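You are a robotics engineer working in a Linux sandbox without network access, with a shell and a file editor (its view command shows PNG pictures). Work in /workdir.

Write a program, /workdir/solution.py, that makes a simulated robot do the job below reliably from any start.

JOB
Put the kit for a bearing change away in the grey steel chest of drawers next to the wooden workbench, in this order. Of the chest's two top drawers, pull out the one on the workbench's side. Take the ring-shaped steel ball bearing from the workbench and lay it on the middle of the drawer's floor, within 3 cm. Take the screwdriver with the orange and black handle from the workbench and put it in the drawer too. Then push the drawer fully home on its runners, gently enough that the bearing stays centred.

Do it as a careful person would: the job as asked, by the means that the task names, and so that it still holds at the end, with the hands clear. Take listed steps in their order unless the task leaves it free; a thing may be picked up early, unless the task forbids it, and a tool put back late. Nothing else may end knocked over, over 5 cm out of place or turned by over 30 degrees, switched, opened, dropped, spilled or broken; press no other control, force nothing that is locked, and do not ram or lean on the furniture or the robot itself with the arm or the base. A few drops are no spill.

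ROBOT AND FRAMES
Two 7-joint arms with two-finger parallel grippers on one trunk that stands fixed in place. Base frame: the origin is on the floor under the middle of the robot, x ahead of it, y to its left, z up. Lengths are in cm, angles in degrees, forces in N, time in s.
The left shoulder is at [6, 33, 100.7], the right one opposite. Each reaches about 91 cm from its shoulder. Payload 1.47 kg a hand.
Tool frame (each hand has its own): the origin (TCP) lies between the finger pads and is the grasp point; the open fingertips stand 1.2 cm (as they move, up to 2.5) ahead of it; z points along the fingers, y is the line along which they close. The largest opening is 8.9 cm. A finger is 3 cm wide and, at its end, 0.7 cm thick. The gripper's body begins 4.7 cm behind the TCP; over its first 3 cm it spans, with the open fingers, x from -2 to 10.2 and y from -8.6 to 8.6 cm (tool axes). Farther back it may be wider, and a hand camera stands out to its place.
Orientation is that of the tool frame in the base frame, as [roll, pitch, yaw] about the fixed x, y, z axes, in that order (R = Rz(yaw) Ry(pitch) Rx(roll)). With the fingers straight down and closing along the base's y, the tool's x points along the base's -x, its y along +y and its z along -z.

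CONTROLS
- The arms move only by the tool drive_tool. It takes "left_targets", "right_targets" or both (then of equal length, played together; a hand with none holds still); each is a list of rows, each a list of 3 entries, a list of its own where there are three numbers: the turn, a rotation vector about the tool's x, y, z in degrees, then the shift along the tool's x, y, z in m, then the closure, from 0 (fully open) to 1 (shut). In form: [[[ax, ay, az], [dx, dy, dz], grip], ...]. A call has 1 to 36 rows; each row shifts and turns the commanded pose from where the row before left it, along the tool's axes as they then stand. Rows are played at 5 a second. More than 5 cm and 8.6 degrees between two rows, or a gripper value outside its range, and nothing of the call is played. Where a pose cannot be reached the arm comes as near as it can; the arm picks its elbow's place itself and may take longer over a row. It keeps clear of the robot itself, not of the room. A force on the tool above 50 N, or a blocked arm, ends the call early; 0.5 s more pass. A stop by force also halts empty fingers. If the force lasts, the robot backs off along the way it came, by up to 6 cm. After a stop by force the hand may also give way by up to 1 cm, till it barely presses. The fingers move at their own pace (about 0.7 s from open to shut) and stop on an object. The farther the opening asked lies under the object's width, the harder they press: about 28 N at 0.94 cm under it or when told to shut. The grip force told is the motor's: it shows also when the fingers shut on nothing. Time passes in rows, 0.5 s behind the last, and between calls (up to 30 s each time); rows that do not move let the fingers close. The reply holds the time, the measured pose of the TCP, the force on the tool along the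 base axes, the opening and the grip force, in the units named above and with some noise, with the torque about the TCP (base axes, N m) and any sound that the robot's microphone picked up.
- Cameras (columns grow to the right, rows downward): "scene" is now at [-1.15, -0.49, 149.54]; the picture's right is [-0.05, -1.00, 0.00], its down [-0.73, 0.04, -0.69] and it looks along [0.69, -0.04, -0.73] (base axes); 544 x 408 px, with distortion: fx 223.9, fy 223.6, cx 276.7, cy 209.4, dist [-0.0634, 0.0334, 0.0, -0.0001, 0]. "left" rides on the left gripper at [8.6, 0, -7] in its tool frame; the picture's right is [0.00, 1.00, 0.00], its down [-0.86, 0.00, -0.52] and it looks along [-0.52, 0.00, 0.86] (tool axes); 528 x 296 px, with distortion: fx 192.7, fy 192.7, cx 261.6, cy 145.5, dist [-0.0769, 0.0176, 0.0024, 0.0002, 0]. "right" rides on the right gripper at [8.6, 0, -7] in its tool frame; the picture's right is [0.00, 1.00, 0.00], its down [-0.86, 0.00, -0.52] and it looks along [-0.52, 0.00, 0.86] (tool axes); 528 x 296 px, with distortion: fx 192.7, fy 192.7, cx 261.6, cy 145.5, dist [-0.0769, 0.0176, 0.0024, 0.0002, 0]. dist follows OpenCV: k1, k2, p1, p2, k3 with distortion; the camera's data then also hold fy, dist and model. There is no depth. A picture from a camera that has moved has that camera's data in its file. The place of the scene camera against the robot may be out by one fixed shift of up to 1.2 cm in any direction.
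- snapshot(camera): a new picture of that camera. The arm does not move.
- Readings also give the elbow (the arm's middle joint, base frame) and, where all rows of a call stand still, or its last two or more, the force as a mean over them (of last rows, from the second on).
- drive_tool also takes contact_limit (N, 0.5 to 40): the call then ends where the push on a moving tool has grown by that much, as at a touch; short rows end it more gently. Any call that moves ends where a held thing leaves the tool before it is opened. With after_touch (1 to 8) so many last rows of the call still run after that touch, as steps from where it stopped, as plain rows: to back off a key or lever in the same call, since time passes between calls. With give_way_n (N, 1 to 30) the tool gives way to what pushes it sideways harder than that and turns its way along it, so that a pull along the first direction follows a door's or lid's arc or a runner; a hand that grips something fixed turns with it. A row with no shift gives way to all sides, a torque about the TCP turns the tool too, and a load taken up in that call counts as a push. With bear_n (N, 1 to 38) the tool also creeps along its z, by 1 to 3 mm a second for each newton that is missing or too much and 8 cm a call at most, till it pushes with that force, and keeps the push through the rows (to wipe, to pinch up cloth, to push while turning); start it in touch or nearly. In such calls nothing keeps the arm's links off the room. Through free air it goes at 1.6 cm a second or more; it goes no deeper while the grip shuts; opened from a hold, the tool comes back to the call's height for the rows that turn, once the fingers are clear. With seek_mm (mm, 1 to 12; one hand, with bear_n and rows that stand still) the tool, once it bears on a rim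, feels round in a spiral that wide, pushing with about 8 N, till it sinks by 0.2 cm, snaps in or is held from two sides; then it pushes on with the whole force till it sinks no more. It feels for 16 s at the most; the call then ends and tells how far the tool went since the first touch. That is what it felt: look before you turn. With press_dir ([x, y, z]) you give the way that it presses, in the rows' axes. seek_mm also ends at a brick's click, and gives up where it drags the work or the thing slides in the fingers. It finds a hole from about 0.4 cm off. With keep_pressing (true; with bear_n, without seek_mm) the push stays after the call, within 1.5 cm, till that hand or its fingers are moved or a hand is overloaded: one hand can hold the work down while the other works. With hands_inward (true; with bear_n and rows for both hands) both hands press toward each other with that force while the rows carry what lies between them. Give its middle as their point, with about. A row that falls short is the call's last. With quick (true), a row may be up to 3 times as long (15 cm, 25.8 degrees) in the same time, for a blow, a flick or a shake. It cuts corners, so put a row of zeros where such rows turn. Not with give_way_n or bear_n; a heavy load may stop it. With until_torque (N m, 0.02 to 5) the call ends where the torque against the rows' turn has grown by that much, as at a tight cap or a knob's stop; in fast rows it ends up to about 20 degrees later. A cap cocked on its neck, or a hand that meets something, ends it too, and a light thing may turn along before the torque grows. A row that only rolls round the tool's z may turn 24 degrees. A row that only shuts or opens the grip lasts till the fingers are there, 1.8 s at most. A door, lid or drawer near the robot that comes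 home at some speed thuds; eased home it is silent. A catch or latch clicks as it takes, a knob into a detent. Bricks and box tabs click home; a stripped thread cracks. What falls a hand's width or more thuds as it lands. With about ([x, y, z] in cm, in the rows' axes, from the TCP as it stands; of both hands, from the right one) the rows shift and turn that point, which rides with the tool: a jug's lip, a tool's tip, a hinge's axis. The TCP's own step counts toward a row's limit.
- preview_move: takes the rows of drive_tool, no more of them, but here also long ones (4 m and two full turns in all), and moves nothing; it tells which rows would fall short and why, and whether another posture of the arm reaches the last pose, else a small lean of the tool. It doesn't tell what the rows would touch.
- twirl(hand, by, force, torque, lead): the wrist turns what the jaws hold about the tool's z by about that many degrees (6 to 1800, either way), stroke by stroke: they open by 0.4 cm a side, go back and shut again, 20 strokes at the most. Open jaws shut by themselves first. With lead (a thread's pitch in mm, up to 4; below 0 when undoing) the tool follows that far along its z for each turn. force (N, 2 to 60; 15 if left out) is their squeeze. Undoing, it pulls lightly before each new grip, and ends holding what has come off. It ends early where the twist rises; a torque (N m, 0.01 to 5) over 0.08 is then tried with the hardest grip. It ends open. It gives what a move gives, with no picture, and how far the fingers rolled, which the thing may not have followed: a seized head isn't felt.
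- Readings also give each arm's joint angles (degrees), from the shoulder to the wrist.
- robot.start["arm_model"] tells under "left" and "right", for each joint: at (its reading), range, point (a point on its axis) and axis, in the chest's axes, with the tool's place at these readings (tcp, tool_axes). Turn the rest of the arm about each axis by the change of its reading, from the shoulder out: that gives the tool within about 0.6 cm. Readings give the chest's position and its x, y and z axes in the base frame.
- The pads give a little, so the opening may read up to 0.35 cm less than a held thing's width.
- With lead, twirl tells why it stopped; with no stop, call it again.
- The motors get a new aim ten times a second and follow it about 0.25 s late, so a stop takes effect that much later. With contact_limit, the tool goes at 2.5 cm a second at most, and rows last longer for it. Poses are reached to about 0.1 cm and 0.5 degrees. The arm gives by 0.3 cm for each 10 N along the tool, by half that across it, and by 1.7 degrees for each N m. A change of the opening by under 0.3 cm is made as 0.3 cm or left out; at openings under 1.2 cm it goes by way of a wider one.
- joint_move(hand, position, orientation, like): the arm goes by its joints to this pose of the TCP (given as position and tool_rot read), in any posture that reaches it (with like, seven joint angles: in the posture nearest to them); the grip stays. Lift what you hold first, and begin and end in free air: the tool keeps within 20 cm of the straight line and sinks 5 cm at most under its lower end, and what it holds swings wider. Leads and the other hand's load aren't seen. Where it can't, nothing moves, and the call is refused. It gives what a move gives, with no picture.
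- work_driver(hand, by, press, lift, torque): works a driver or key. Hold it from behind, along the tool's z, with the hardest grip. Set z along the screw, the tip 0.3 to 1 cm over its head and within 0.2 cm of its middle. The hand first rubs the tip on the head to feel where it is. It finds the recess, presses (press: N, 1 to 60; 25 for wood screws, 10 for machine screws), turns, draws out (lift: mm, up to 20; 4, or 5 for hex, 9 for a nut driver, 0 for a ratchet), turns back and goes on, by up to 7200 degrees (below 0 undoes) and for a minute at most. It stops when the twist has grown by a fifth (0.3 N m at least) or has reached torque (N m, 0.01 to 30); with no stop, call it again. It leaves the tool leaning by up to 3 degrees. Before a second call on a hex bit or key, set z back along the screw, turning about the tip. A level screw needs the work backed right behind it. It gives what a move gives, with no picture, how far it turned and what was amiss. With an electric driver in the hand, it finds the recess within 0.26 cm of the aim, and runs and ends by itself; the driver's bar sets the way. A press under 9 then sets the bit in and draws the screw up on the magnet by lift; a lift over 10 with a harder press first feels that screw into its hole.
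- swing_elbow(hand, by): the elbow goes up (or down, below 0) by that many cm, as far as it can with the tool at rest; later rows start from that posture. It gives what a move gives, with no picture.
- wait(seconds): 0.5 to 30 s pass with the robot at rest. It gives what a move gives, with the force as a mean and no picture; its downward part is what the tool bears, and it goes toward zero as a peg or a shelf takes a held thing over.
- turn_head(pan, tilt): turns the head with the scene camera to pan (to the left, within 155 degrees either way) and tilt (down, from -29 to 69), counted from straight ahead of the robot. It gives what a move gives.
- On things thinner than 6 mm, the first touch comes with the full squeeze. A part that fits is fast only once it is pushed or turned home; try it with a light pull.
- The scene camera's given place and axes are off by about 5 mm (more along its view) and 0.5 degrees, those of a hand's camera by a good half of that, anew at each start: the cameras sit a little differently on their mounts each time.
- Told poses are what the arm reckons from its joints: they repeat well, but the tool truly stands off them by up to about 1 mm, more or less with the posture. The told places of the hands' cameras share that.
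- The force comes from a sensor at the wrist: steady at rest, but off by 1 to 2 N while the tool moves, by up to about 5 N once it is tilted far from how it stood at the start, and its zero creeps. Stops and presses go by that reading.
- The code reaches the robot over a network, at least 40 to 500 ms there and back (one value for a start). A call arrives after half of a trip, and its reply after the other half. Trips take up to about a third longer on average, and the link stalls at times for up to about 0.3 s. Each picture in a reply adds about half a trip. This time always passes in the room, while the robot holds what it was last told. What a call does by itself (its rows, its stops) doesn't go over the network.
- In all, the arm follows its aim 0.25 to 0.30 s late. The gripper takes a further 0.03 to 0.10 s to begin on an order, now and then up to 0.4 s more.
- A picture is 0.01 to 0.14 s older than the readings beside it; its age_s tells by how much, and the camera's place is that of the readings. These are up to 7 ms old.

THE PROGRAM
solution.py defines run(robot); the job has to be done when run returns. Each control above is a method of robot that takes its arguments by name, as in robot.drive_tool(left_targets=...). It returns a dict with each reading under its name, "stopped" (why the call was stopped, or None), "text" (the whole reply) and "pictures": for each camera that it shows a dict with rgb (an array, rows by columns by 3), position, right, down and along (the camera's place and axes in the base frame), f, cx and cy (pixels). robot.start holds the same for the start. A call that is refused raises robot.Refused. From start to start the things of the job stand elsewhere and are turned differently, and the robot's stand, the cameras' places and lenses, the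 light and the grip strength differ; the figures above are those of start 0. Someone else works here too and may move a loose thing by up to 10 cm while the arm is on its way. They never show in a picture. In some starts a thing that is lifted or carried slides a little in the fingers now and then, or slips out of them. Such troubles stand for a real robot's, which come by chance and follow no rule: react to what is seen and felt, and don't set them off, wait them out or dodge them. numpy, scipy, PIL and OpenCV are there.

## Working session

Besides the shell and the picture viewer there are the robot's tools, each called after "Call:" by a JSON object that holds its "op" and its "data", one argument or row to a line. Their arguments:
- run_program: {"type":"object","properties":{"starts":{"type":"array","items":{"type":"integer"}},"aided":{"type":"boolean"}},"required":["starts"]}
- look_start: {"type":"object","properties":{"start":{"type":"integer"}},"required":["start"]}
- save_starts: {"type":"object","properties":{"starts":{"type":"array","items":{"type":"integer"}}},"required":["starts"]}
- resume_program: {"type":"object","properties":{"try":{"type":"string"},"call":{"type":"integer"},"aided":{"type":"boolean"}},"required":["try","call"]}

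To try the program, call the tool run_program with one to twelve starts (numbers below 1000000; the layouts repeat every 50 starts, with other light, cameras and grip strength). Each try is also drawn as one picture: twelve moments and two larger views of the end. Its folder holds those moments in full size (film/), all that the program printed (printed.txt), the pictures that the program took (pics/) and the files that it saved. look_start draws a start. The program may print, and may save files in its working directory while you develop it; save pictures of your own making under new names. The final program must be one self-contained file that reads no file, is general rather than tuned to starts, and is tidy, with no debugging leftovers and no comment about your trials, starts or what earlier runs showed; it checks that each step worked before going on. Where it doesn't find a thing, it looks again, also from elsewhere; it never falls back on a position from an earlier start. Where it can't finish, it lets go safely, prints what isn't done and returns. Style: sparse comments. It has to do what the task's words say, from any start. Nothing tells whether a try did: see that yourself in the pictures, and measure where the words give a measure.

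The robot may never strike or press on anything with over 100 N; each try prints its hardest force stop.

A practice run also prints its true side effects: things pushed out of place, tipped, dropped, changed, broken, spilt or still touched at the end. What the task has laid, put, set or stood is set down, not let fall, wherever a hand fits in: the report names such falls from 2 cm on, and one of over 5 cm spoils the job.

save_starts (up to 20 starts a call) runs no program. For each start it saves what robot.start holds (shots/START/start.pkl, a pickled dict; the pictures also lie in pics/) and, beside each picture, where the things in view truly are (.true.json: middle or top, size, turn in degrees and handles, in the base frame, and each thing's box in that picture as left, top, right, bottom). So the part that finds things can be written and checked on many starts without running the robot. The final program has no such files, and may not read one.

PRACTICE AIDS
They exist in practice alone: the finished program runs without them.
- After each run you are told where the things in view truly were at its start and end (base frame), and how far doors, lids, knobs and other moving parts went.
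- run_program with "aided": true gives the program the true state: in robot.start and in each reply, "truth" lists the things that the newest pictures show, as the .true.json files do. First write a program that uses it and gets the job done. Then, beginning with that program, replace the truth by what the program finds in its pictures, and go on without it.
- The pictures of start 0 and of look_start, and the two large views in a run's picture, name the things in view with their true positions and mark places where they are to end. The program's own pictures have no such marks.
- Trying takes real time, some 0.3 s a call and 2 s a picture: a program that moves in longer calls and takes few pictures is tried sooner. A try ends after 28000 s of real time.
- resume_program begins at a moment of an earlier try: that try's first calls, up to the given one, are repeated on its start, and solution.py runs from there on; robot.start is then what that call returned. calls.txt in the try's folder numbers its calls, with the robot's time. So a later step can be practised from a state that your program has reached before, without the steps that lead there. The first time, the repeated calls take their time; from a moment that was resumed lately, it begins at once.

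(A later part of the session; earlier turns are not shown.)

View /workdir/dev/m0.png

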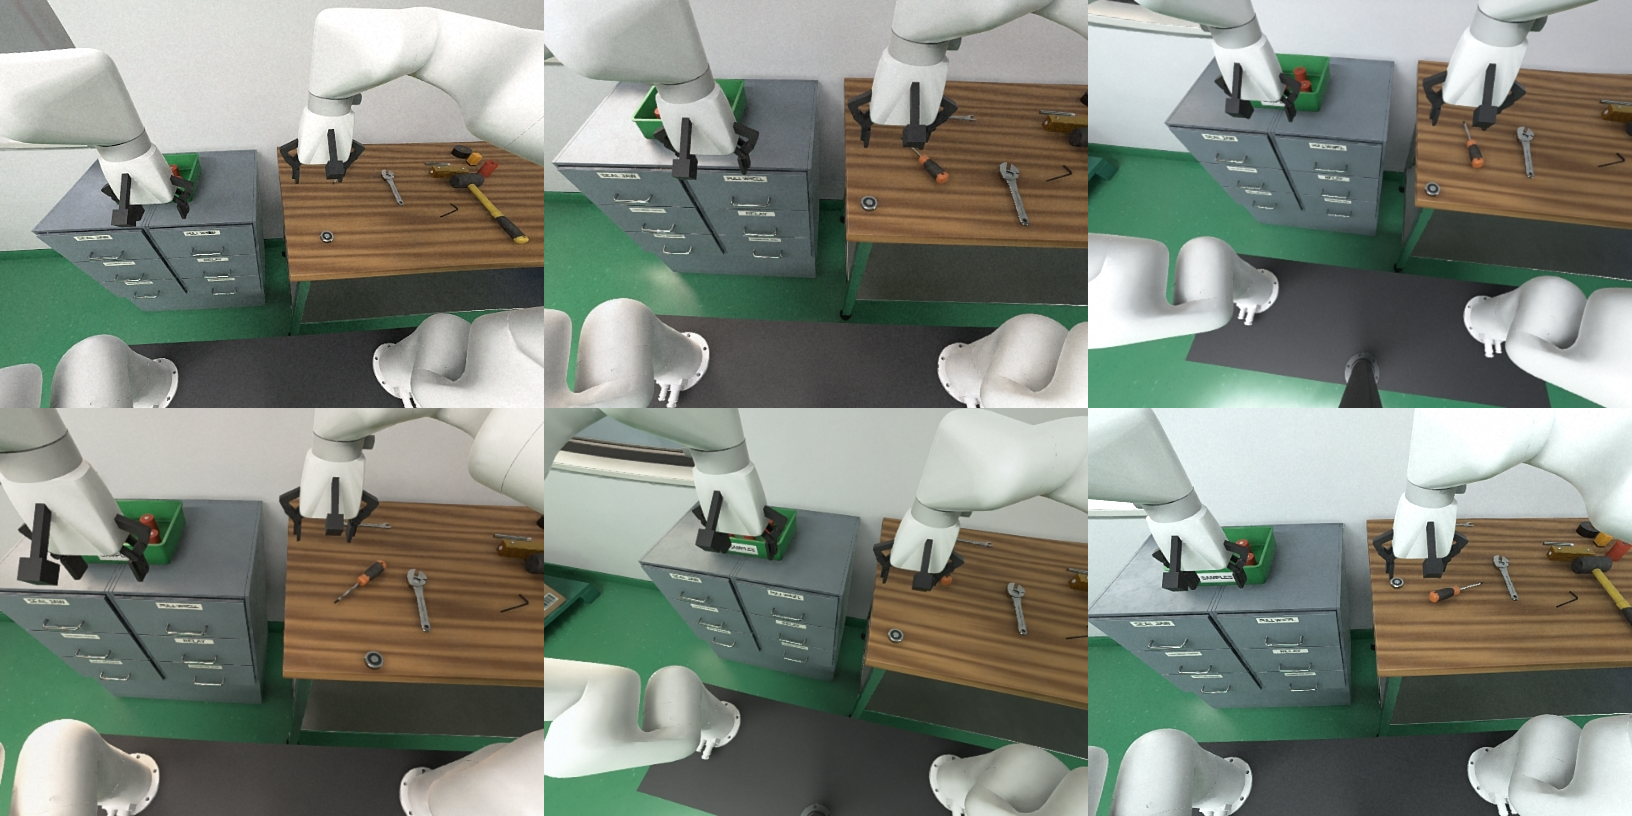

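View /workdir/dev/m1.png

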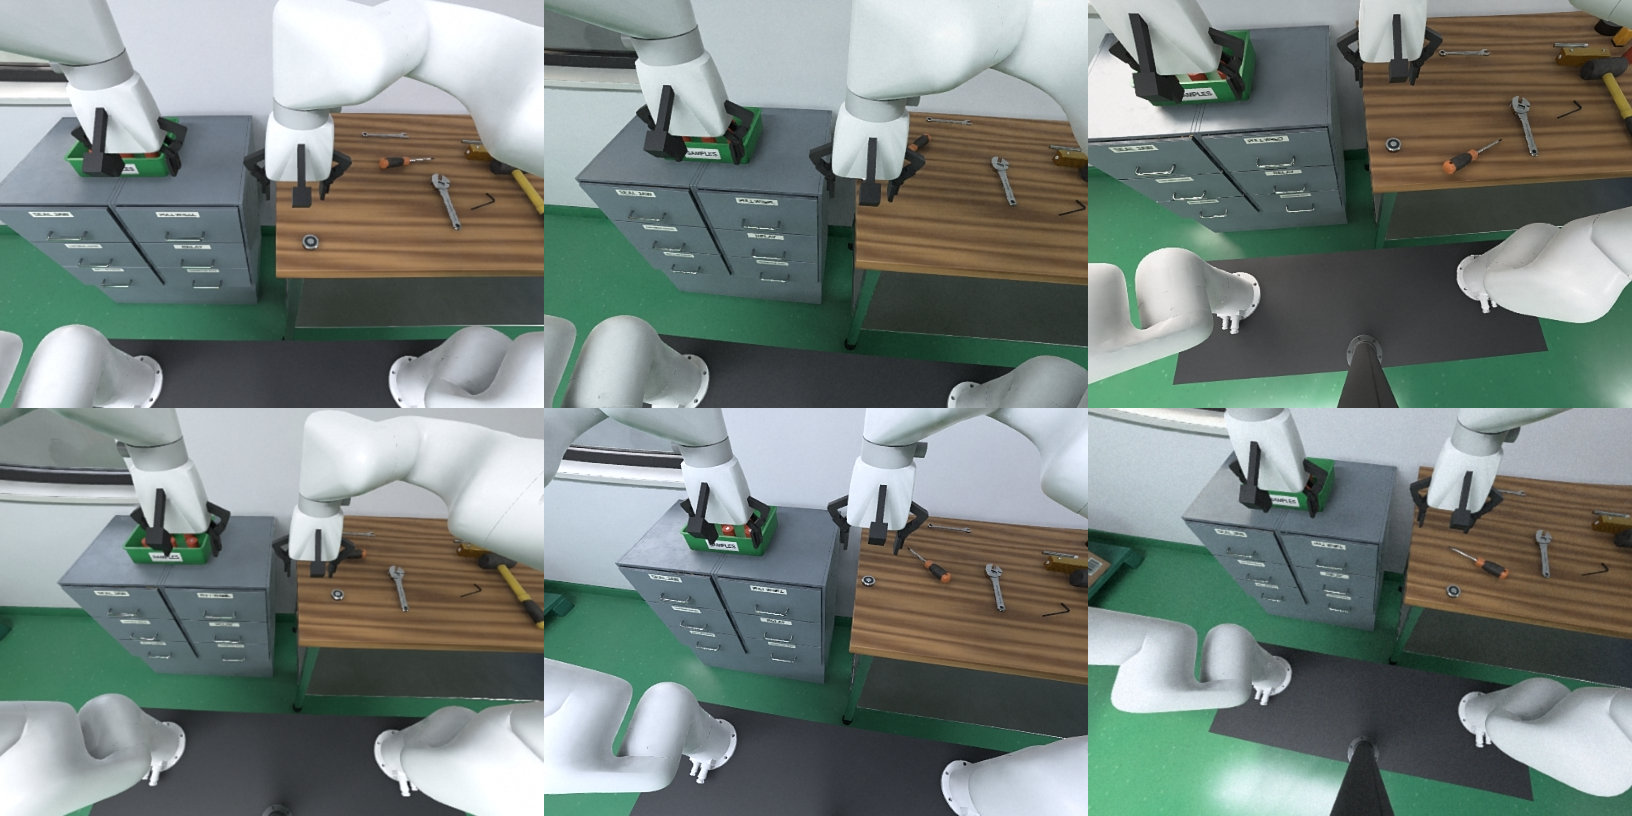

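View /workdir/dev/m2.png

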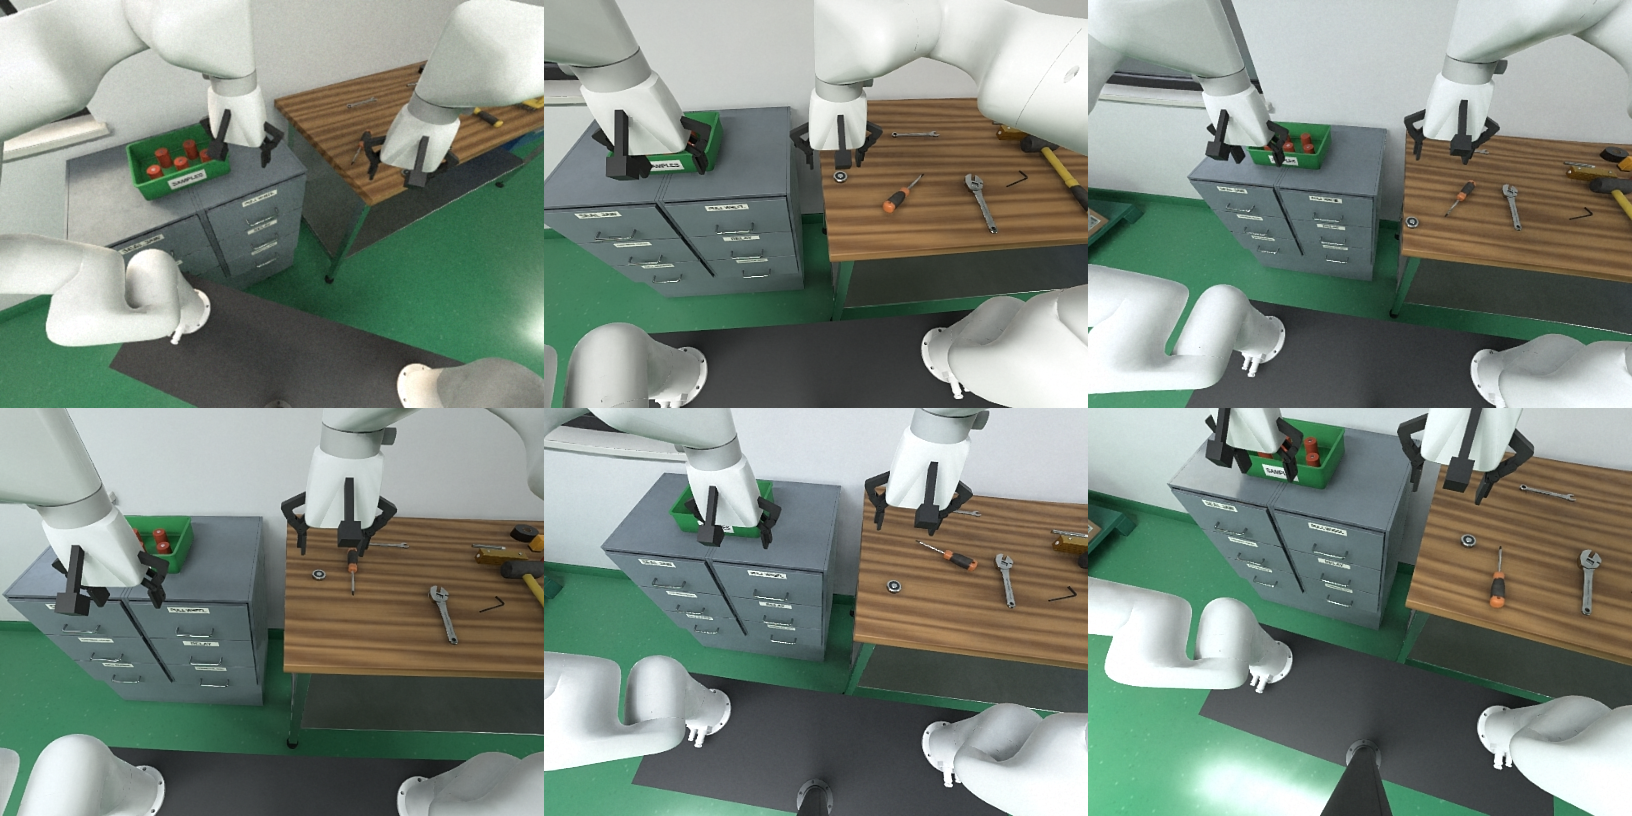

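View /workdir/dev/m4.png

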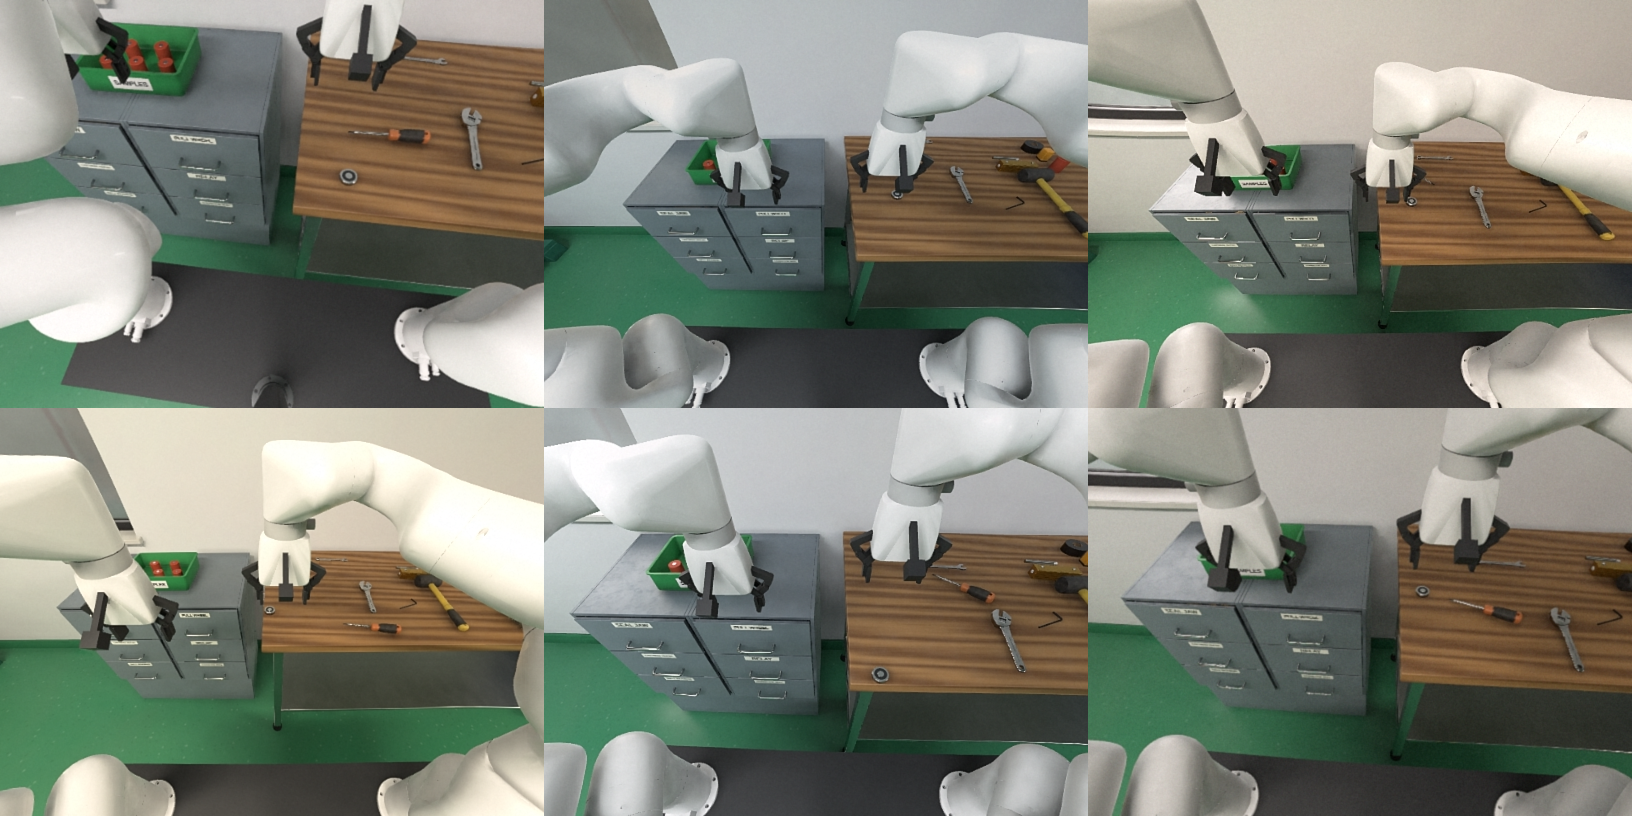

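Call:
{"op": "save_starts", "data": {
  "starts": [30,31,32,33,34,35,36,37,38,39]
}}

```text
shots/30: start.pkl, pics/000_scene.true.json, pics/000_right.true.json, pics/000_left.true.json
shots/31: start.pkl, pics/000_scene.true.json, pics/000_right.true.json, pics/000_left.true.json
shots/32: start.pkl, pics/000_scene.true.json, pics/000_right.true.json, pics/000_left.true.json
shots/33: start.pkl, pics/000_scene.true.json, pics/000_right.true.json, pics/000_left.true.json
shots/34: start.pkl, pics/000_scene.true.json, pics/000_right.true.json, pics/000_left.true.json
shots/35: start.pkl, pics/000_scene.true.json, pics/000_right.true.json, pics/000_left.true.json
shots/36: start.pkl, pics/000_scene.true.json, pics/000_right.true.json, pics/000_left.true.json
shots/37: start.pkl, pics/000_scene.true.json, pics/000_right.true.json, pics/000_left.true.json
shots/38: start.pkl, pics/000_scene.true.json, pics/000_right.true.json, pics/000_left.true.json
shots/39: start.pkl, pics/000_scene.true.json, pics/000_right.true.json, pics/000_left.true.json
```

Call:
{"op": "save_starts", "data": {
  "starts": [40,41,42,43,44,45,46,47,48,49]
}}

```text
shots/40: start.pkl, pics/000_scene.true.json, pics/000_right.true.json, pics/000_left.true.json
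shots/41: start.pkl, pics/000_scene.true.json, pics/000_right.true.json, pics/000_left.true.json
shots/42: start.pkl, pics/000_scene.true.json, pics/000_right.true.json, pics/000_left.true.json
shots/43: start.pkl, pics/000_scene.true.json, pics/000_right.true.json, pics/000_left.true.json
shots/44: start.pkl, pics/000_scene.true.json, pics/000_right.true.json, pics/000_left.true.json
shots/45: start.pkl, pics/000_scene.true.json, pics/000_right.true.json, pics/000_left.true.json
shots/46: start.pkl, pics/000_scene.true.json, pics/000_right.true.json, pics/000_left.true.json
shots/47: start.pkl, pics/000_scene.true.json, pics/000_right.true.json, pics/000_left.true.json
shots/48: start.pkl, pics/000_scene.true.json, pics/000_right.true.json, pics/000_left.true.json
shots/49: start.pkl, pics/000_scene.true.json, pics/000_right.true.json, pics/000_left.true.json
```

```bash
cd /workdir; cat > dev/summ.py <<'E'
import json,pickle,glob,numpy as np
T={}
for s in range(50):
    th={}
    for c in ['scene','left','right']:
        for t in json.load(open(f'shots/{s}/pics/000_{c}.true.json'))['things']:
            th.setdefault(t['name'],t)
    st=pickle.load(open(f'shots/{s}/start.pkl','rb'))
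    d=th['spares chest pull wheel drawer'];b=th.get('ball bearing');w=th.get('cross screwdriver')
    ax=-np.array(d['axis'][:2]);ax/=np.linalg.norm(ax);lf=np.array([-ax[1],ax[0]]);h=np.array(d['handles'][0][:2])
    rel=lambda p:np.round([(np.array(p[:2])-h)@ax,(np.array(p[:2])-h)@lf],1).tolist()
    print(s,d['handles'][0][:2],round(np.degrees(np.arctan2(ax[1],ax[0]))),'B',b and b['centre'][:2],b and rel(b['centre']),'S',w and w['handles'][0][:2],w and w['yaw'],w and rel(w['handles'][0]),'f',[st['pictures'][c]['f'] for c in('scene','left','right')],st['left_tool_rot'][2])
    T[s]=th
pickle.dump(T,open('dev/truth.pkl','wb'))
E
python3 dev/summ.py
```

```text
0 [46.4, 25.0] 0 B [40.6, -18.0] [-5.8, -43.0] S [79.2, -35.2] 144.0 [32.8, -60.2] f [223.9, 192.7, 192.7] -180.0
1 [51.4, 25.0] 0 B [41.8, -10.5] [-9.6, -35.5] S [53.6, -29.2] 27.0 [2.2, -54.2] f [287.2, 192.7, 192.7] -180.0
2 [51.4, 20.0] 0 B [36.6, -14.1] [-14.8, -34.1] S [50.6, -27.3] 7.0 [-0.8, -47.3] f [240.3, 192.7, 192.7] -180.0
3 [46.4, 30.0] 0 B [31.1, -20.2] [-15.3, -50.2] S [58.4, -23.9] 134.0 [12.0, -53.9] f [288.6, 192.7, 192.7] -180.0
4 [46.4, 25.0] 0 B [36.8, -12.2] [-9.6, -37.2] S [65.0, -27.5] 9.0 [18.6, -52.5] f [238.2, 192.7, 192.7] 179.8
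5 [46.4, 25.0] 0 B [58.3, -13.1] [11.9, -38.1] S [52.2, -26.5] -69.0 [5.8, -51.5] f [262.2, 192.7, 192.7] -179.9
6 [46.4, 30.0] 0 B [35.6, -8.7] [-10.8, -38.7] S [65.7, -37.9] -77.0 [19.3, -67.9] f [272.3, 192.7, 192.7] -180.0
7 [51.4, 25.0] 0 B [62.3, -7.3] [10.9, -32.3] S [79.7, -26.2] 137.0 [28.3, -51.2] f [282.2, 192.7, 192.7] 180.0
8 [46.4, 25.0] 0 B [39.8, -11.4] [-6.6, -36.4] S [32.8, -27.5] -62.0 [-13.6, -52.5] f [261.4, 192.7, 192.7] 180.0
9 [51.4, 25.0] 0 B [50.6, -18.1] [-0.8, -43.1] S [71.3, -26.8] 95.0 [19.9, -51.8] f [232.7, 192.7, 192.7] -180.0
10 [51.4, 30.0] 0 B [57.7, -3.7] [6.3, -33.7] S [65.0, -26.5] 36.0 [13.6, -56.5] f [251.2, 192.7, 192.7] 180.0
11 [51.4, 25.0] 0 B [37.5, -19.0] [-13.9, -44.0] S [48.0, -31.5] 62.0 [-3.4, -56.5] f [223.6, 192.7, 192.7] -180.0
12 [43.4, 22.2] 45 B [66.5, -22.6] [-15.3, -48.0] S [80.7, -6.6] 169.0 [6.0, -46.7] f [240.9, 192.7, 192.7] 180.0
13 [46.4, 25.0] 0 B [53.9, -10.5] [7.5, -35.5] S [43.0, -24.8] -48.0 [-3.4, -49.8] f [261.7, 192.7, 192.7] 180.0
14 [51.4, 25.0] 0 B [43.0, -7.6] [-8.4, -32.6] S [60.0, -27.4] 146.0 [8.6, -52.4] f [224.2, 192.7, 192.7] 180.0
15 [51.4, 30.0] 0 B [65.1, -10.4] [13.7, -40.4] S [72.4, -21.9] 173.0 [21.0, -51.9] f [275.1, 192.7, 192.7] 180.0
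16 [46.4, 25.0] 0 B [45.1, -15.3] [-1.3, -40.3] S [58.0, -36.7] 59.0 [11.6, -61.7] f [248.4, 192.7, 192.7] 179.9
17 [46.4, 30.0] 0 B [51.2, -12.6] [4.8, -42.6] S [36.4, -21.6] 0.0 [-10.0, -51.6] f [255.3, 192.7, 192.7] -180.0
18 [51.4, 25.0] 0 B [65.5, -9.7] [14.1, -34.7] S [66.6, -24.8] 155.0 [15.2, -49.8] f [281.5, 192.7, 192.7] 180.0
19 [51.4, 20.0] 0 B [48.7, -14.6] [-2.7, -34.6] S [49.1, -39.0] 113.0 [-2.3, -59.0] f [243.2, 192.7, 192.7] -179.9
20 [51.4, 20.0] 0 B [58.9, -30.5] [7.5, -50.5] S [69.1, -46.3] 92.0 [17.7, -66.3] f [283.1, 192.7, 192.7] 180.0
21 [51.4, 25.0] 0 B [40.2, -26.7] [-11.2, -51.7] S [52.6, -24.2] 52.0 [1.2, -49.2] f [240.4, 192.7, 192.7] -180.0
22 [66.4, 25.0] 0 B [54.3, -18.8] [-12.1, -43.8] S [68.7, -28.7] 180.0 [2.3, -53.7] f [299.2, 192.7, 192.7] -180.0
23 [46.4, 25.0] 0 B [53.4, -11.0] [7.0, -36.0] S [39.6, -16.8] -149.0 [-6.8, -41.8] f [251.5, 192.7, 192.7] 179.9
24 [46.4, 30.0] 0 B [37.1, -12.2] [-9.3, -42.2] S [51.4, -28.1] 90.0 [5.0, -58.1] f [293.8, 192.7, 192.7] 180.0
25 [51.4, 20.0] 0 B [58.7, -27.3] [7.3, -47.3] S [76.9, -37.1] 145.0 [25.5, -57.1] f [224.1, 192.7, 192.7] 179.8
26 [51.4, 25.0] 0 B [57.2, -17.5] [5.8, -42.5] S [77.8, -17.1] -133.0 [26.4, -42.1] f [219.3, 192.7, 192.7] -180.0
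27 [66.4, 35.0] 0 B [65.4, 2.4] [-1.0, -32.6] S [54.7, -40.6] 78.0 [-11.7, -75.6] f [223.1, 192.7, 192.7] 180.0
28 [46.4, 25.0] 0 B [30.4, -12.5] [-16.0, -37.5] S [59.7, -47.4] 51.0 [13.3, -72.4] f [261.1, 192.7, 192.7] 180.0
29 [51.4, 25.0] 0 B [61.7, -12.0] [10.3, -37.0] S [53.1, -34.3] 68.0 [1.7, -59.3] f [278.6, 192.7, 192.7] 180.0
30 [46.4, 30.0] 0 B [52.3, -8.5] [5.9, -38.5] S [63.3, -8.8] 22.0 [16.9, -38.8] f [275.9, 192.7, 192.7] -180.0
31 [46.4, 30.0] 0 B [50.6, -15.7] [4.2, -45.7] S [39.0, -24.7] 141.0 [-7.4, -54.7] f [229.6, 192.7, 192.7] 179.9
32 [46.4, 25.0] 0 B [59.6, -14.4] [13.2, -39.4] S [52.9, -40.1] 145.0 [6.5, -65.1] f [248.2, 192.7, 192.7] -179.9
33 [46.4, 20.0] 0 B [53.8, -12.9] [7.4, -32.9] S [57.5, -28.2] -9.0 [11.1, -48.2] f [227.5, 192.7, 192.7] 180.0
34 [46.4, 20.0] 0 B [36.7, -26.8] [-9.7, -46.8] S [65.5, -24.4] 12.0 [19.1, -44.4] f [230.3, 192.7, 192.7] -179.8
35 [46.4, 25.0] 0 B [34.5, -9.4] [-11.9, -34.4] S [60.4, -37.1] 151.0 [14.0, -62.1] f [239.8, 192.7, 192.7] 180.0
36 [51.4, 30.0] 0 B [38.6, -21.5] [-12.8, -51.5] S [55.0, -5.5] -26.0 [3.6, -35.5] f [229.5, 192.7, 192.7] -180.0
37 [51.4, 20.0] 0 B [45.2, -20.9] [-6.2, -40.9] S [62.5, -35.6] 150.0 [11.1, -55.6] f [245.0, 192.7, 192.7] -180.0
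38 [51.4, 25.0] 0 B [43.0, -9.9] [-8.4, -34.9] S [67.0, -16.2] 179.0 [15.6, -41.2] f [281.4, 192.7, 192.7] -180.0
39 [51.4, 25.0] 0 B [43.2, -8.6] [-8.2, -33.6] S [51.2, -15.7] -71.0 [-0.2, -40.7] f [265.1, 192.7, 192.7] -180.0
40 [43.4, 22.2] 45 B [65.0, -21.7] [-15.8, -46.3] S [69.7, -11.5] 85.0 [-5.2, -42.4] f [294.5, 192.7, 192.7] -180.0
41 [46.4, 20.0] 0 B [50.0, -14.1] [3.6, -34.1] S [65.7, -34.1] 16.0 [19.3, -54.1] f [273.7, 192.7, 192.7] -179.8
42 [46.4, 25.0] 0 B [56.9, -21.6] [10.5, -46.6] S [31.1, -31.6] 73.0 [-15.3, -56.6] f [294.1, 192.7, 192.7] -179.9
43 [46.4, 30.0] 0 B [57.1, -21.0] [10.7, -51.0] S [36.7, -33.9] 39.0 [-9.7, -63.9] f [248.7, 192.7, 192.7] 179.8
44 [56.4, 25.0] 0 B [47.5, -15.6] [-8.9, -40.6] S [59.5, -35.2] 68.0 [3.1, -60.2] f [237.8, 192.7, 192.7] 180.0
45 [43.4, 22.2] 45 B [67.0, -21.9] [-14.5, -47.9] S [81.9, -2.1] 74.0 [10.0, -44.4] f [300.5, 192.7, 192.7] -180.0
46 [56.4, 25.0] 0 B [66.3, -26.0] [9.9, -51.0] S [55.1, -22.4] 118.0 [-1.3, -47.4] f [253.8, 192.7, 192.7] -180.0
47 [56.4, 25.0] 0 B [60.8, -22.2] [4.4, -47.2] S [67.3, -34.0] 177.0 [10.9, -59.0] f [246.7, 192.7, 192.7] 180.0
48 [51.4, 25.0] 0 B [66.7, -27.1] [15.3, -52.1] S [51.6, -33.1] -147.0 [0.2, -58.1] f [274.0, 192.7, 192.7] 180.0
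49 [56.4, 25.0] 0 B [56.7, -7.6] [0.3, -32.6] S [62.1, -25.5] -107.0 [5.7, -50.5] f [242.7, 192.7, 192.7] 180.0
```

```bash
cd /workdir; cat > dev/geo.py <<'E'
import numpy as np, cv2, pickle, json
from scipy.spatial.transform import Rotation as Rot
class Cam:
    def __init__(s,p):
        s.rgb=p.get('rgb'); s.o=np.array(p['position'],float)
        s.R=np.array([p['right'],p['down'],p['along']],float)
        s.K=np.array([[p['f'],0,p['cx']],[0,p.get('fy',p['f']),p['cy']],[0,0,1]]); s.d=np.array(p.get('dist',[0]*5),float)
    def project(s,P):
        P=np.asarray(P,float); c=(P-s.o)@s.R.T
        z=np.maximum(c[...,2],1e-3); x=c[...,0]/z; y=c[...,1]/z; r2=x*x+y*y
        k1,k2,p1,p2,k3=s.d; g=1+r2*(k1+r2*(k2+r2*k3))
        u=x*g+2*p1*x*y+p2*(r2+2*x*x); v=y*g+p1*(r2+2*y*y)+2*p2*x*y
        out=np.stack([u*s.K[0,0]+s.K[0,2],v*s.K[1,1]+s.K[1,2]],-1)
        out[(c[...,2]<1)|(r2>4)]=-1e4
        return out
    def ray(s,uv):
        n=cv2.undistortPointsIter(np.array(uv,float).reshape(-1,1,2),s.K,s.d,None,None,(3,50,1e-9)).reshape(-1,2)
        d=np.c_[n,np.ones(len(n))]@s.R
        return d/np.linalg.norm(d,axis=1,keepdims=True)
    def plane(s,uv,ax,val):
        d=s.ray(uv); return s.o+d*((val-s.o[ax])/d[:,ax])[:,None]
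    def ortho(s,o,a,b,na,nb,res):
        i,j=np.mgrid[0:int(nb/res),0:int(na/res)]
        P=np.array(o,float)+j[...,None]*res*np.array(a,float)+i[...,None]*res*np.array(b,float)
        m=s.project(P).astype(np.float32)
        return cv2.remap(s.rgb,m[...,0],m[...,1],cv2.INTER_CUBIC)
def start(s): return pickle.load(open(f'/workdir/shots/{s}/start.pkl','rb'))
def loadpic(png):
    p=json.load(open(png[:-4]+'.json')); p['rgb']=cv2.imread(png)[:,:,::-1].copy(); return p
def save(n,im): cv2.imwrite(n,np.ascontiguousarray(im[:,:,::-1]))
def grid(im,res,a0,da,b0,db,step=5):
    im=im.copy(); H,W=im.shape[:2]
    for v in range(-200,200,step):
        j=int(round((v-a0)*da/res)); i=int(round((v-b0)*db/res))
        if 0<=j<W:
            im[::6,j]=(255,255,0); cv2.putText(im,str(v),(j+1,10),0,0.33,(255,0,255),1)
        if 0<=i<H:
            im[i,::6]=(255,255,0); cv2.putText(im,str(v),(0,i-1),0,0.33,(255,0,255),1)
    return im
E
cd dev; python3 - <<'E'
from geo import *
c=Cam(start(8)['pictures']['scene'])
a=grid(c.ortho([40,70,74],[0,-1,0],[-1,0,0],140,70,0.2),0.2,70,-1,40,-1,10)
c=Cam(start(0)['pictures']['left'])
c2=Cam(start(13)['pictures']['scene'])
b=grid(c2.ortho([49.9,90,95],[0,-1,0],[0,0,-1],105,100,0.15),0.15,90,-1,95,-1,5)
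H=max(a.shape[0],b.shape[0]); pad=lambda x:np.pad(x,((0,H-x.shape[0]),(0,0),(0,0)))
save('t.png',np.hstack([pad(a),pad(b)]))
E
```

```text
(no output)
```

View /workdir/dev/t.png

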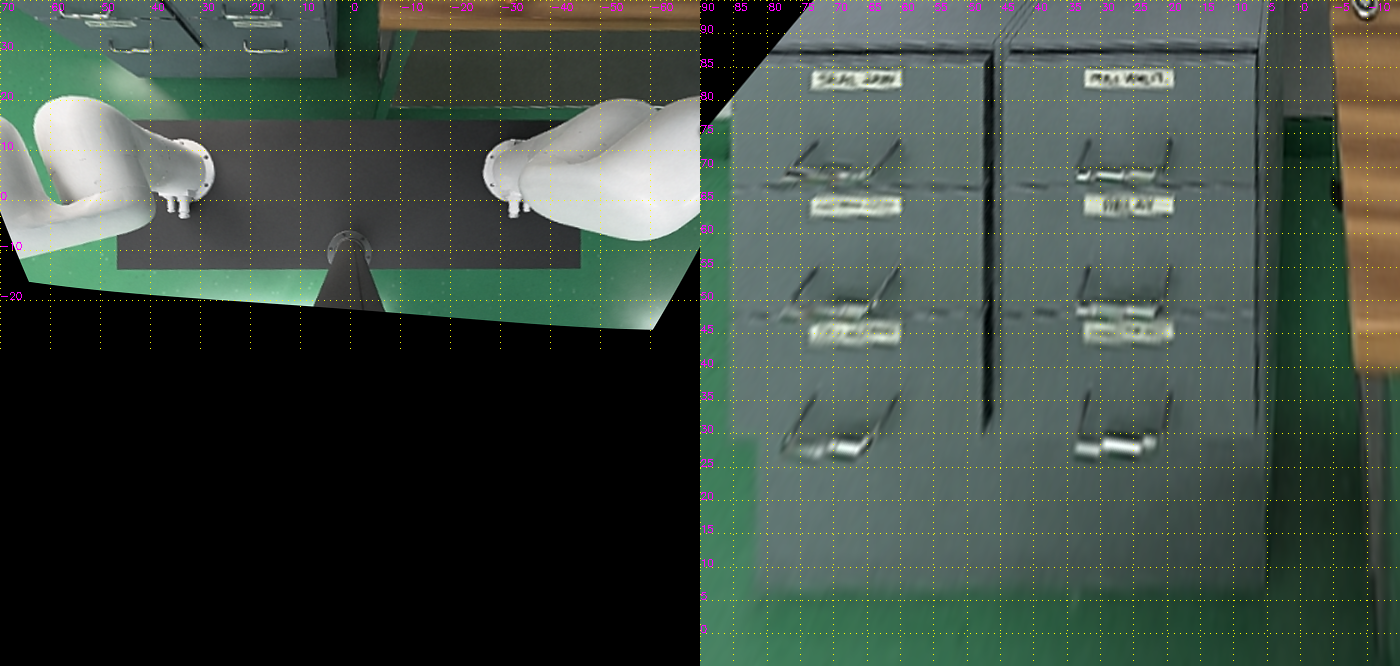

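```bash
cd /workdir; cat > dev/lib0.py <<'E'
import numpy as np, cv2, pickle, time
from scipy.spatial.transform import Rotation as Rot
def unit(v):
    v=np.asarray(v,float); return v/np.linalg.norm(v)
def frame(z,y):
    z=unit(z); y=unit(np.asarray(y,float)-np.dot(y,z)*z)
    return np.column_stack([np.cross(y,z),y,z])
class Bot:
    def __init__(s,robot):
        s.r=robot; s.last=dict(robot.start); s.grip={'left':0.0,'right':0.0}
    def call(s,name,show=False,**kw):
        try: rep=getattr(s.r,name)(**kw)
        except s.r.Refused as e:
            print('REFUSED',name,e); return None
        if show: print('>>',name,rep['text'],list(rep.get('pictures',{})))
        if name!='preview_move': s.last.update(rep)
        return rep
    def pose(s,h):
        return np.array(s.last[h+'_position'],float),Rot.from_euler('xyz',s.last[h+'_tool_rot'],degrees=True).as_matrix()
    def rows(s,h,way,grip,cm=4.5,deg=8,frm=None):
        p,R=frm or s.pose(h); out=[]
        for q,Q in way:
            q=np.asarray(q,float); rv=Rot.from_matrix(R.T@Q).as_rotvec()
            n=max(1,int(np.ceil(max(np.linalg.norm(q-p)/cm,np.degrees(np.linalg.norm(rv))/deg))))
            d=(q-p)/n; st=Rot.from_rotvec(rv/n).as_matrix()
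            for i in range(n):
                out.append([np.degrees(rv/n).tolist(),(R.T@d/100).tolist(),grip]); R=R@st
            p=q
        return out
    def go(s,h,way,grip=None,cm=4.5,deg=8,show=False,**kw):
        if grip is not None: s.grip[h]=grip
        rows=s.rows(h,way,s.grip[h],cm,deg)
        for i in range(0,len(rows),36):
            rep=s.call('drive_tool',show=show,**{h+'_targets':rows[i:i+36]},**kw)
            if rep is None or rep['stopped']: break
        p,R=s.pose(h)
        print(h,'t',s.last['t'],'at',p,'err',np.round(p-way[-1][0],2),round(np.degrees(Rot.from_matrix(R.T@way[-1][1]).magnitude()),1),'F',s.last[h+'_wrist_force'],'w',s.last[h+'_grip_width'],'q',s.last[h+'_joint angles'],'el',s.last[h+'_elbow'],'stop',rep and rep['stopped'])
        return rep
    def preview(s,h,way):
        rep=s.call('preview_move',**{h+'_targets':s.rows(h,way,s.grip[h],400,170)})
        print('PREVIEW',h,np.round(way[-1][0],1),rep and {k:v for k,v in rep.items() if k!='pictures'}); return rep
DOWN=frame([0,0,-1],[0,1,0])
E
cat dev/lib0.py > solution.py; cat >> solution.py <<'E'
def run(robot):
    b=Bot(robot)
    b.call('turn_head',show=True,pan=0,tilt=50)
    b.preview('right',[([80,-26,92.5],DOWN)])
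    b.preview('right',[([90,-26,92.5],DOWN)])
    b.go('right',[([15,-55,120],DOWN)],show=True)
    b.go('left',[([30,60,120],DOWN)])
    b.call('snapshot',show=True,camera='scene')
    b.go('left',[([38,25,95],DOWN)])
    b.call('snapshot',camera='left')
    b.go('left',[([38,25,83],DOWN)])
    b.call('snapshot',camera='left')
    b.go('left',[([38,25,73],DOWN)])
    b.call('snapshot',camera='left')
    b.go('left',[([40,15,83],DOWN)])
    b.call('snapshot',camera='left')
    b.go('left',[([35,30,110],DOWN)])
    b.call('joint_move',show=True,hand='left',position=[25,65,115],orientation=[180,0,180])
    b.go('right',[([40,-18,105],DOWN)])
    b.call('snapshot',camera='right')
    b.go('right',[([40.6,-18,96],DOWN)],grip=0.3)
    b.go('right',[([40.6,-18,105],DOWN),([70,-32,108],DOWN)],grip=0)
    b.call('snapshot',camera='right')
    b.call('wait',show=True,seconds=0.5)
E
```

```text
(no output)
```

Call:
{"op": "run_program", "data": {
  "starts": [0],
  "aided": true
}}

```text
start 0: the program ran to its end; ended at 32 s after 22 calls; force stops 0; side effects: none; picture: runs/006_start0/film.png
truly, at the start (base frame, cm): spares chest pull wheel drawer middle [64.9, 25.0, 75.2], slid to 0.0 (shut 0.0, open 33.7); ball bearing middle [40.6, -18.0, 90.6], turned 99.0 degrees; cross screwdriver middle [74.6, -31.9, 91.5], turned 144.0 degrees
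truly, at the end (base frame, cm): spares chest pull wheel drawer middle [64.9, 25.0, 75.2], slid to 0.0 (shut 0.0, open 33.7); ball bearing middle [40.6, -18.0, 90.6], turned 99.0 degrees; cross screwdriver middle [74.6, -31.9, 91.5], turned 144.0 degrees; adjustable spanner middle [63.7, -50.0, 90.8], turned -5.0 degrees; spanner middle [95.7, -40.0, 90.4], turned -90.0 degrees
truly, parts that move: spares chest pull wheel drawer slides from 0 (shut) to 337 (open) mm: 0 at the start, 0 to 0 on the way, 0 at the end; spares chest relay drawer slides from 0 (shut) to 337 (open) mm: 0 at the start, 0 to 0 on the way, 0 at the end; spares chest coding foil reel drawer slides from 0 (shut) to 337 (open) mm: 0 at the start, 0 to 0 on the way, 0 at the end
0.6] el [16.82, 59.2, 109.69] stop None
left t 15.8 at [39.96 15.05 83.18] err [-0.04  0.05  0.18] 0.2 F [0.0, 0.3, 0.1] w 8.87 q [118.8, -66.3, -83.0, 139.0, -69.3, 76.8, -103.1] el [23.38, 53.78, 113.12] stop None
left t 18.0 at [ 35.    30.13 109.82] err [ 0.    0.13 -0.18] 0.4 F [-0.3, 0.3, -0.3] w 8.87 q [94.7, -69.0, -39.8, 122.4, -41.0, 114.0, -121.7] el [11.5, 58.48, 115.01] stop None
>> joint_move t: 23.2
left_position: [25.06, 65.08, 115.07]
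left_tool_rot: [-180.0, 0.0, -180.0]
left_wrist_force: [0.1, 0.1, -0.2]
left_torque: [-0.01, 0.01, 0.0]
left_grip_width: 8.87
left_gripper_force: 0.0
left_joint angles: [-129.2, -32.8, 47.2, 103.6, 23.7, 99.2, 97.0]
left_elbow: [17.1, 25.5, 127.3]
right_position: [15.04, -55.01, 119.94]
right_tool_rot: [-180.0, 0.0, 180.0]
right_wrist_force: [0.6, -0.2, -0.1]
right_torque: [0.03, 0.1, -0.01]
right_grip_width: 8.87
right_gripper_force: 0.1
right_joint angles: [63.9, -77.5, -18.7, 100.6, -39.3, 150.4, -155.7]
right_elbow: [-4.6, -58.49, 111.91]
chest position: [-0.01, -0.0, 100.7]
chest axes: [[1.0, 0.0001, 0.0], [-0.0001, 1.0, 0.0], [0.0, 0.0, 1.0]]
head pan, tilt: [-0.1, 50.1] []
right t 26.1 at [ 40.01 -18.12 105.02] err [ 0.01 -0.12  0.02] 0.4 F [0.4, -0.1, 0.6] w 8.87 q [94.2, -40.3, -51.5, 121.9, -30.4, 86.8, -127.4] el [11.3, -49.11, 125.2] stop None
right t 27.5 at [ 40.67 -17.94  95.96] err [ 0.07  0.06 -0.04] 0.3 F [0.3, -0.5, 0.0] w 6.19 q [94.9, -39.7, -60.3, 133.6, -35.6, 72.3, -126.4] el [11.99, -49.3, 124.89] stop None
right t 30.8 at [ 69.91 -31.9  108.04] err [-0.09  0.1   0.04] 0.2 F [0.2, 0.3, 0.2] w 8.87 q [169.9, -55.3, -119.3, 22.1, -50.7, 112.1, -169.5] el [31.99, -32.99, 115.28] stop None
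>> wait t: 32.1
left_position: [25.01, 65.01, 115.0]
left_tool_rot: [-180.0, -0.1, 179.9]
left_wrist_force: [-0.1, 0.1, -0.1]
left_mean force: [-0.03, 0.09, -0.07]
left_torque: [-0.01, 0.0, 0.0]
left_grip_width: 8.87
left_gripper_force: 0.0
left_joint angles: [-129.0, -32.9, 47.0, 103.9, 23.6, 99.1, 96.8]
left_elbow: [17.1, 25.4, 127.29]
right_position: [69.91, -31.89, 108.03]
right_tool_rot: [-179.9, 0.1, -179.8]
right_wrist_force: [0.5, 0.3, -0.2]
right_mean force: [0.38, 0.22, -0.11]
right_torque: [-0.06, 0.08, 0.01]
right_grip_width: 8.87
right_gripper_force: 0.0
right_joint angles: [169.9, -55.2, -119.2, 22.3, -50.7, 112.0, -169.5]
right_elbow: [31.92, -32.99, 115.3]
chest position: [-0.01, -0.0, 100.7]
chest axes: [[1.0, 0.0, 0.0], [0.0, 1.0, 0.0], [0.0, 0.0, 1.0]]
head pan, tilt: [-0.1, 50.1] []
```

```bash
cd /workdir; grep -E "^(>>|PREV|left t|right t|REF)" runs/006_start0/printed.txt | cut -c1-600; ls runs/006_start0 runs/006_start0/pics | tr '\n' ' '; cat runs/006_start0/calls.txt | cut -c1-150 | head -30
```

```text
>> turn_head t: 1.1
PREVIEW right [ 80.  -26.   92.5] {'stopped': None, 'text': 'right hand would fall short: row 1 (row 1: joint 7 at its end (1 is at the shoulder); short by 6.0 cm and 0.0 degrees; no clear posture reaches the last pose from here; it does with the tool turned by [21.0, -21.0, 0.0] degrees about the base axes)', 'right hand would fall short': 'row 1 (row 1: joint 7 at its end (1 is at the shoulder); short by 6.0 cm and 0.0 degrees; no clear posture reaches the last pose from here; it does with the tool turned by [21.0, -21.0, 0.0] degrees about the base axes)', 'truth': [{'name': 'spares chest p
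PREVIEW right [ 90.  -26.   92.5] {'stopped': None, 'text': 'right hand would fall short: row 1 (row 1: the arm is stretched; short by 20.2 cm and 0.0 degrees; no clear posture reaches the last pose from here)', 'right hand would fall short': 'row 1 (row 1: the arm is stretched; short by 20.2 cm and 0.0 degrees; no clear posture reaches the last pose from here)', 'truth': [{'name': 'spares chest pull wheel drawer', 'centre': [64.9, 25.0, 75.2], 'handles': [[46.4, 25.0, 75.0]], 'moves': 'slides', 'axis': [-1.0, 0.0, 0.0], 'now': 0.0, 'shut_open': [0.0, 33.7]}, {'name': 'ball bearing', 'centre':
>> drive_tool t: 4.4
right t 4.4 at [ 15.05 -55.03 119.95] err [ 0.05 -0.03 -0.05] 0.1 F [0.4, 0.1, -0.4] w 8.87 q [63.9, -77.5, -18.7, 100.5, -39.3, 150.3, -155.7] el [-4.6, -58.49, 111.91] stop None
left t 7.6 at [ 29.98  59.98 120.04] err [-0.02 -0.02  0.04] 0.1 F [-0.1, 0.1, -0.1] w 8.87 q [74.8, -66.9, -36.5, 87.8, -56.5, 138.9, -170.1] el [2.38, 58.21, 116.11] stop None
>> snapshot taken ['scene']
left t 11.3 at [37.98 25.05 94.97] err [-0.02  0.05 -0.03] 0.1 F [0.1, 0.0, -0.2] w 8.87 q [94.5, -68.1, -58.7, 140.1, -52.5, 91.2, -118.8] el [12.51, 58.69, 114.08] stop None
left t 12.7 at [37.98 25.05 83.  ] err [-0.02  0.05  0.  ] 0.3 F [0.0, 0.0, 0.1] w 8.87 q [95.2, -69.4, -78.2, 149.2, -69.1, 78.5, -115.7] el [13.6, 59.52, 112.01] stop None
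left t 14.1 at [38.05 24.97 72.96] err [ 0.05 -0.03 -0.04] 0.2 F [-0.1, 0.5, 0.0] w 8.87 q [101.8, -70.4, -98.9, 149.5, -87.3, 69.0, -110.6] el [16.82, 59.2, 109.69] stop None
left t 15.8 at [39.96 15.05 83.18] err [-0.04  0.05  0.18] 0.2 F [0.0, 0.3, 0.1] w 8.87 q [118.8, -66.3, -83.0, 139.0, -69.3, 76.8, -103.1] el [23.38, 53.78, 113.12] stop None
left t 18.0 at [ 35.    30.13 109.82] err [ 0.    0.13 -0.18] 0.4 F [-0.3, 0.3, -0.3] w 8.87 q [94.7, -69.0, -39.8, 122.4, -41.0, 114.0, -121.7] el [11.5, 58.48, 115.01] stop None
>> joint_move t: 23.2
right t 26.1 at [ 40.01 -18.12 105.02] err [ 0.01 -0.12  0.02] 0.4 F [0.4, -0.1, 0.6] w 8.87 q [94.2, -40.3, -51.5, 121.9, -30.4, 86.8, -127.4] el [11.3, -49.11, 125.2] stop None
right t 27.5 at [ 40.67 -17.94  95.96] err [ 0.07  0.06 -0.04] 0.3 F [0.3, -0.5, 0.0] w 6.19 q [94.9, -39.7, -60.3, 133.6, -35.6, 72.3, -126.4] el [11.99, -49.3, 124.89] stop None
right t 30.8 at [ 69.91 -31.9  108.04] err [-0.09  0.1   0.04] 0.2 F [0.2, 0.3, 0.2] w 8.87 q [169.9, -55.3, -119.3, 22.1, -50.7, 112.1, -169.5] el [31.99, -32.99, 115.28] stop None
>> wait t: 32.1
runs/006_start0: calls.txt film film.png pics printed.txt solution.py  runs/006_start0/pics: 000_left.json 000_left.png 000_right.json 000_right.png 000_scene.json 000_scene.png 007_scene.json 007_scene.png 009_left.json 009_left.png 011_left.json 011_left.png 014_left.json 014_left.png 016_left.json 016_left.png 022_right.json 022_right.png 026_right.json 026_right.png 1 1.1 s turn_head
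2 1.2 s preview_move
3 1.4 s preview_move
4 4.4 s drive_tool
5 7.6 s drive_tool
6 7.8 s snapshot
7 11.3 s drive_tool
8 11.4 s snapshot
9 12.7 s drive_tool
10 12.8 s snapshot
11 14.1 s drive_tool
12 14.3 s snapshot
13 15.8 s drive_tool
14 15.9 s snapshot
15 18.0 s drive_tool
16 23.2 s joint_move
17 26.1 s drive_tool
18 26.2 s snapshot
19 27.5 s drive_tool
20 30.8 s drive_tool
21 31.0 s snapshot
22 32.1 s wait
```

View /workdir/runs/006_start0/film.png

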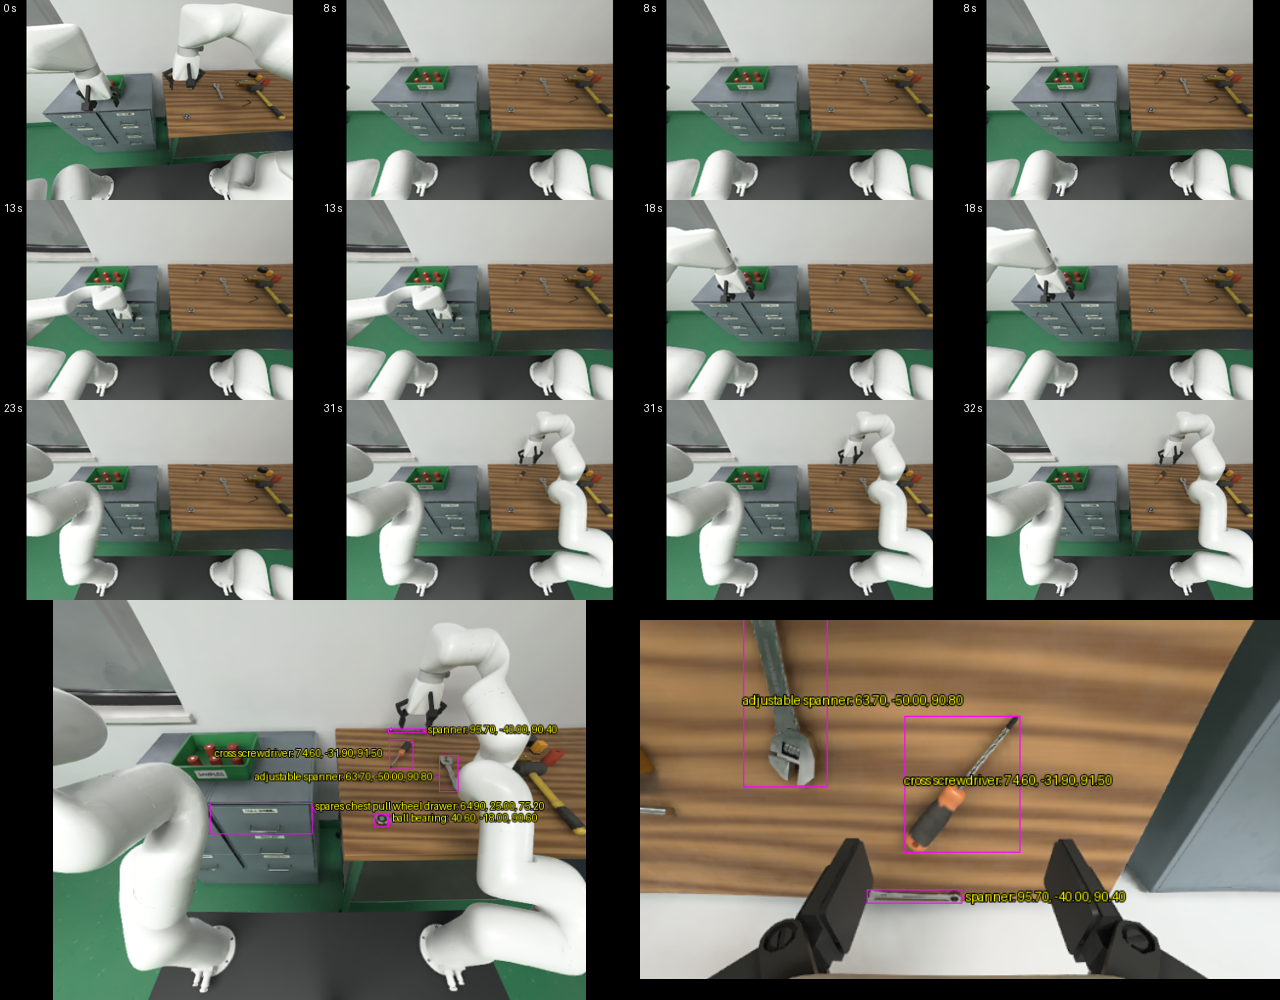

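```bash
cd /workdir/dev; python3 - <<'E'
from geo import *
d='/workdir/runs/006_start0/pics/'
ims=[loadpic(d+n+'.png')['rgb'] for n in ['009_left','011_left','014_left','016_left','022_right','026_right']]
m=np.vstack([np.hstack(ims[0:2]),np.hstack(ims[2:4]),np.hstack(ims[4:6])])
save('t.png',cv2.resize(m,None,fx=1.4,fy=1.4,interpolation=cv2.INTER_CUBIC))
E
```

```text
(no output)
```

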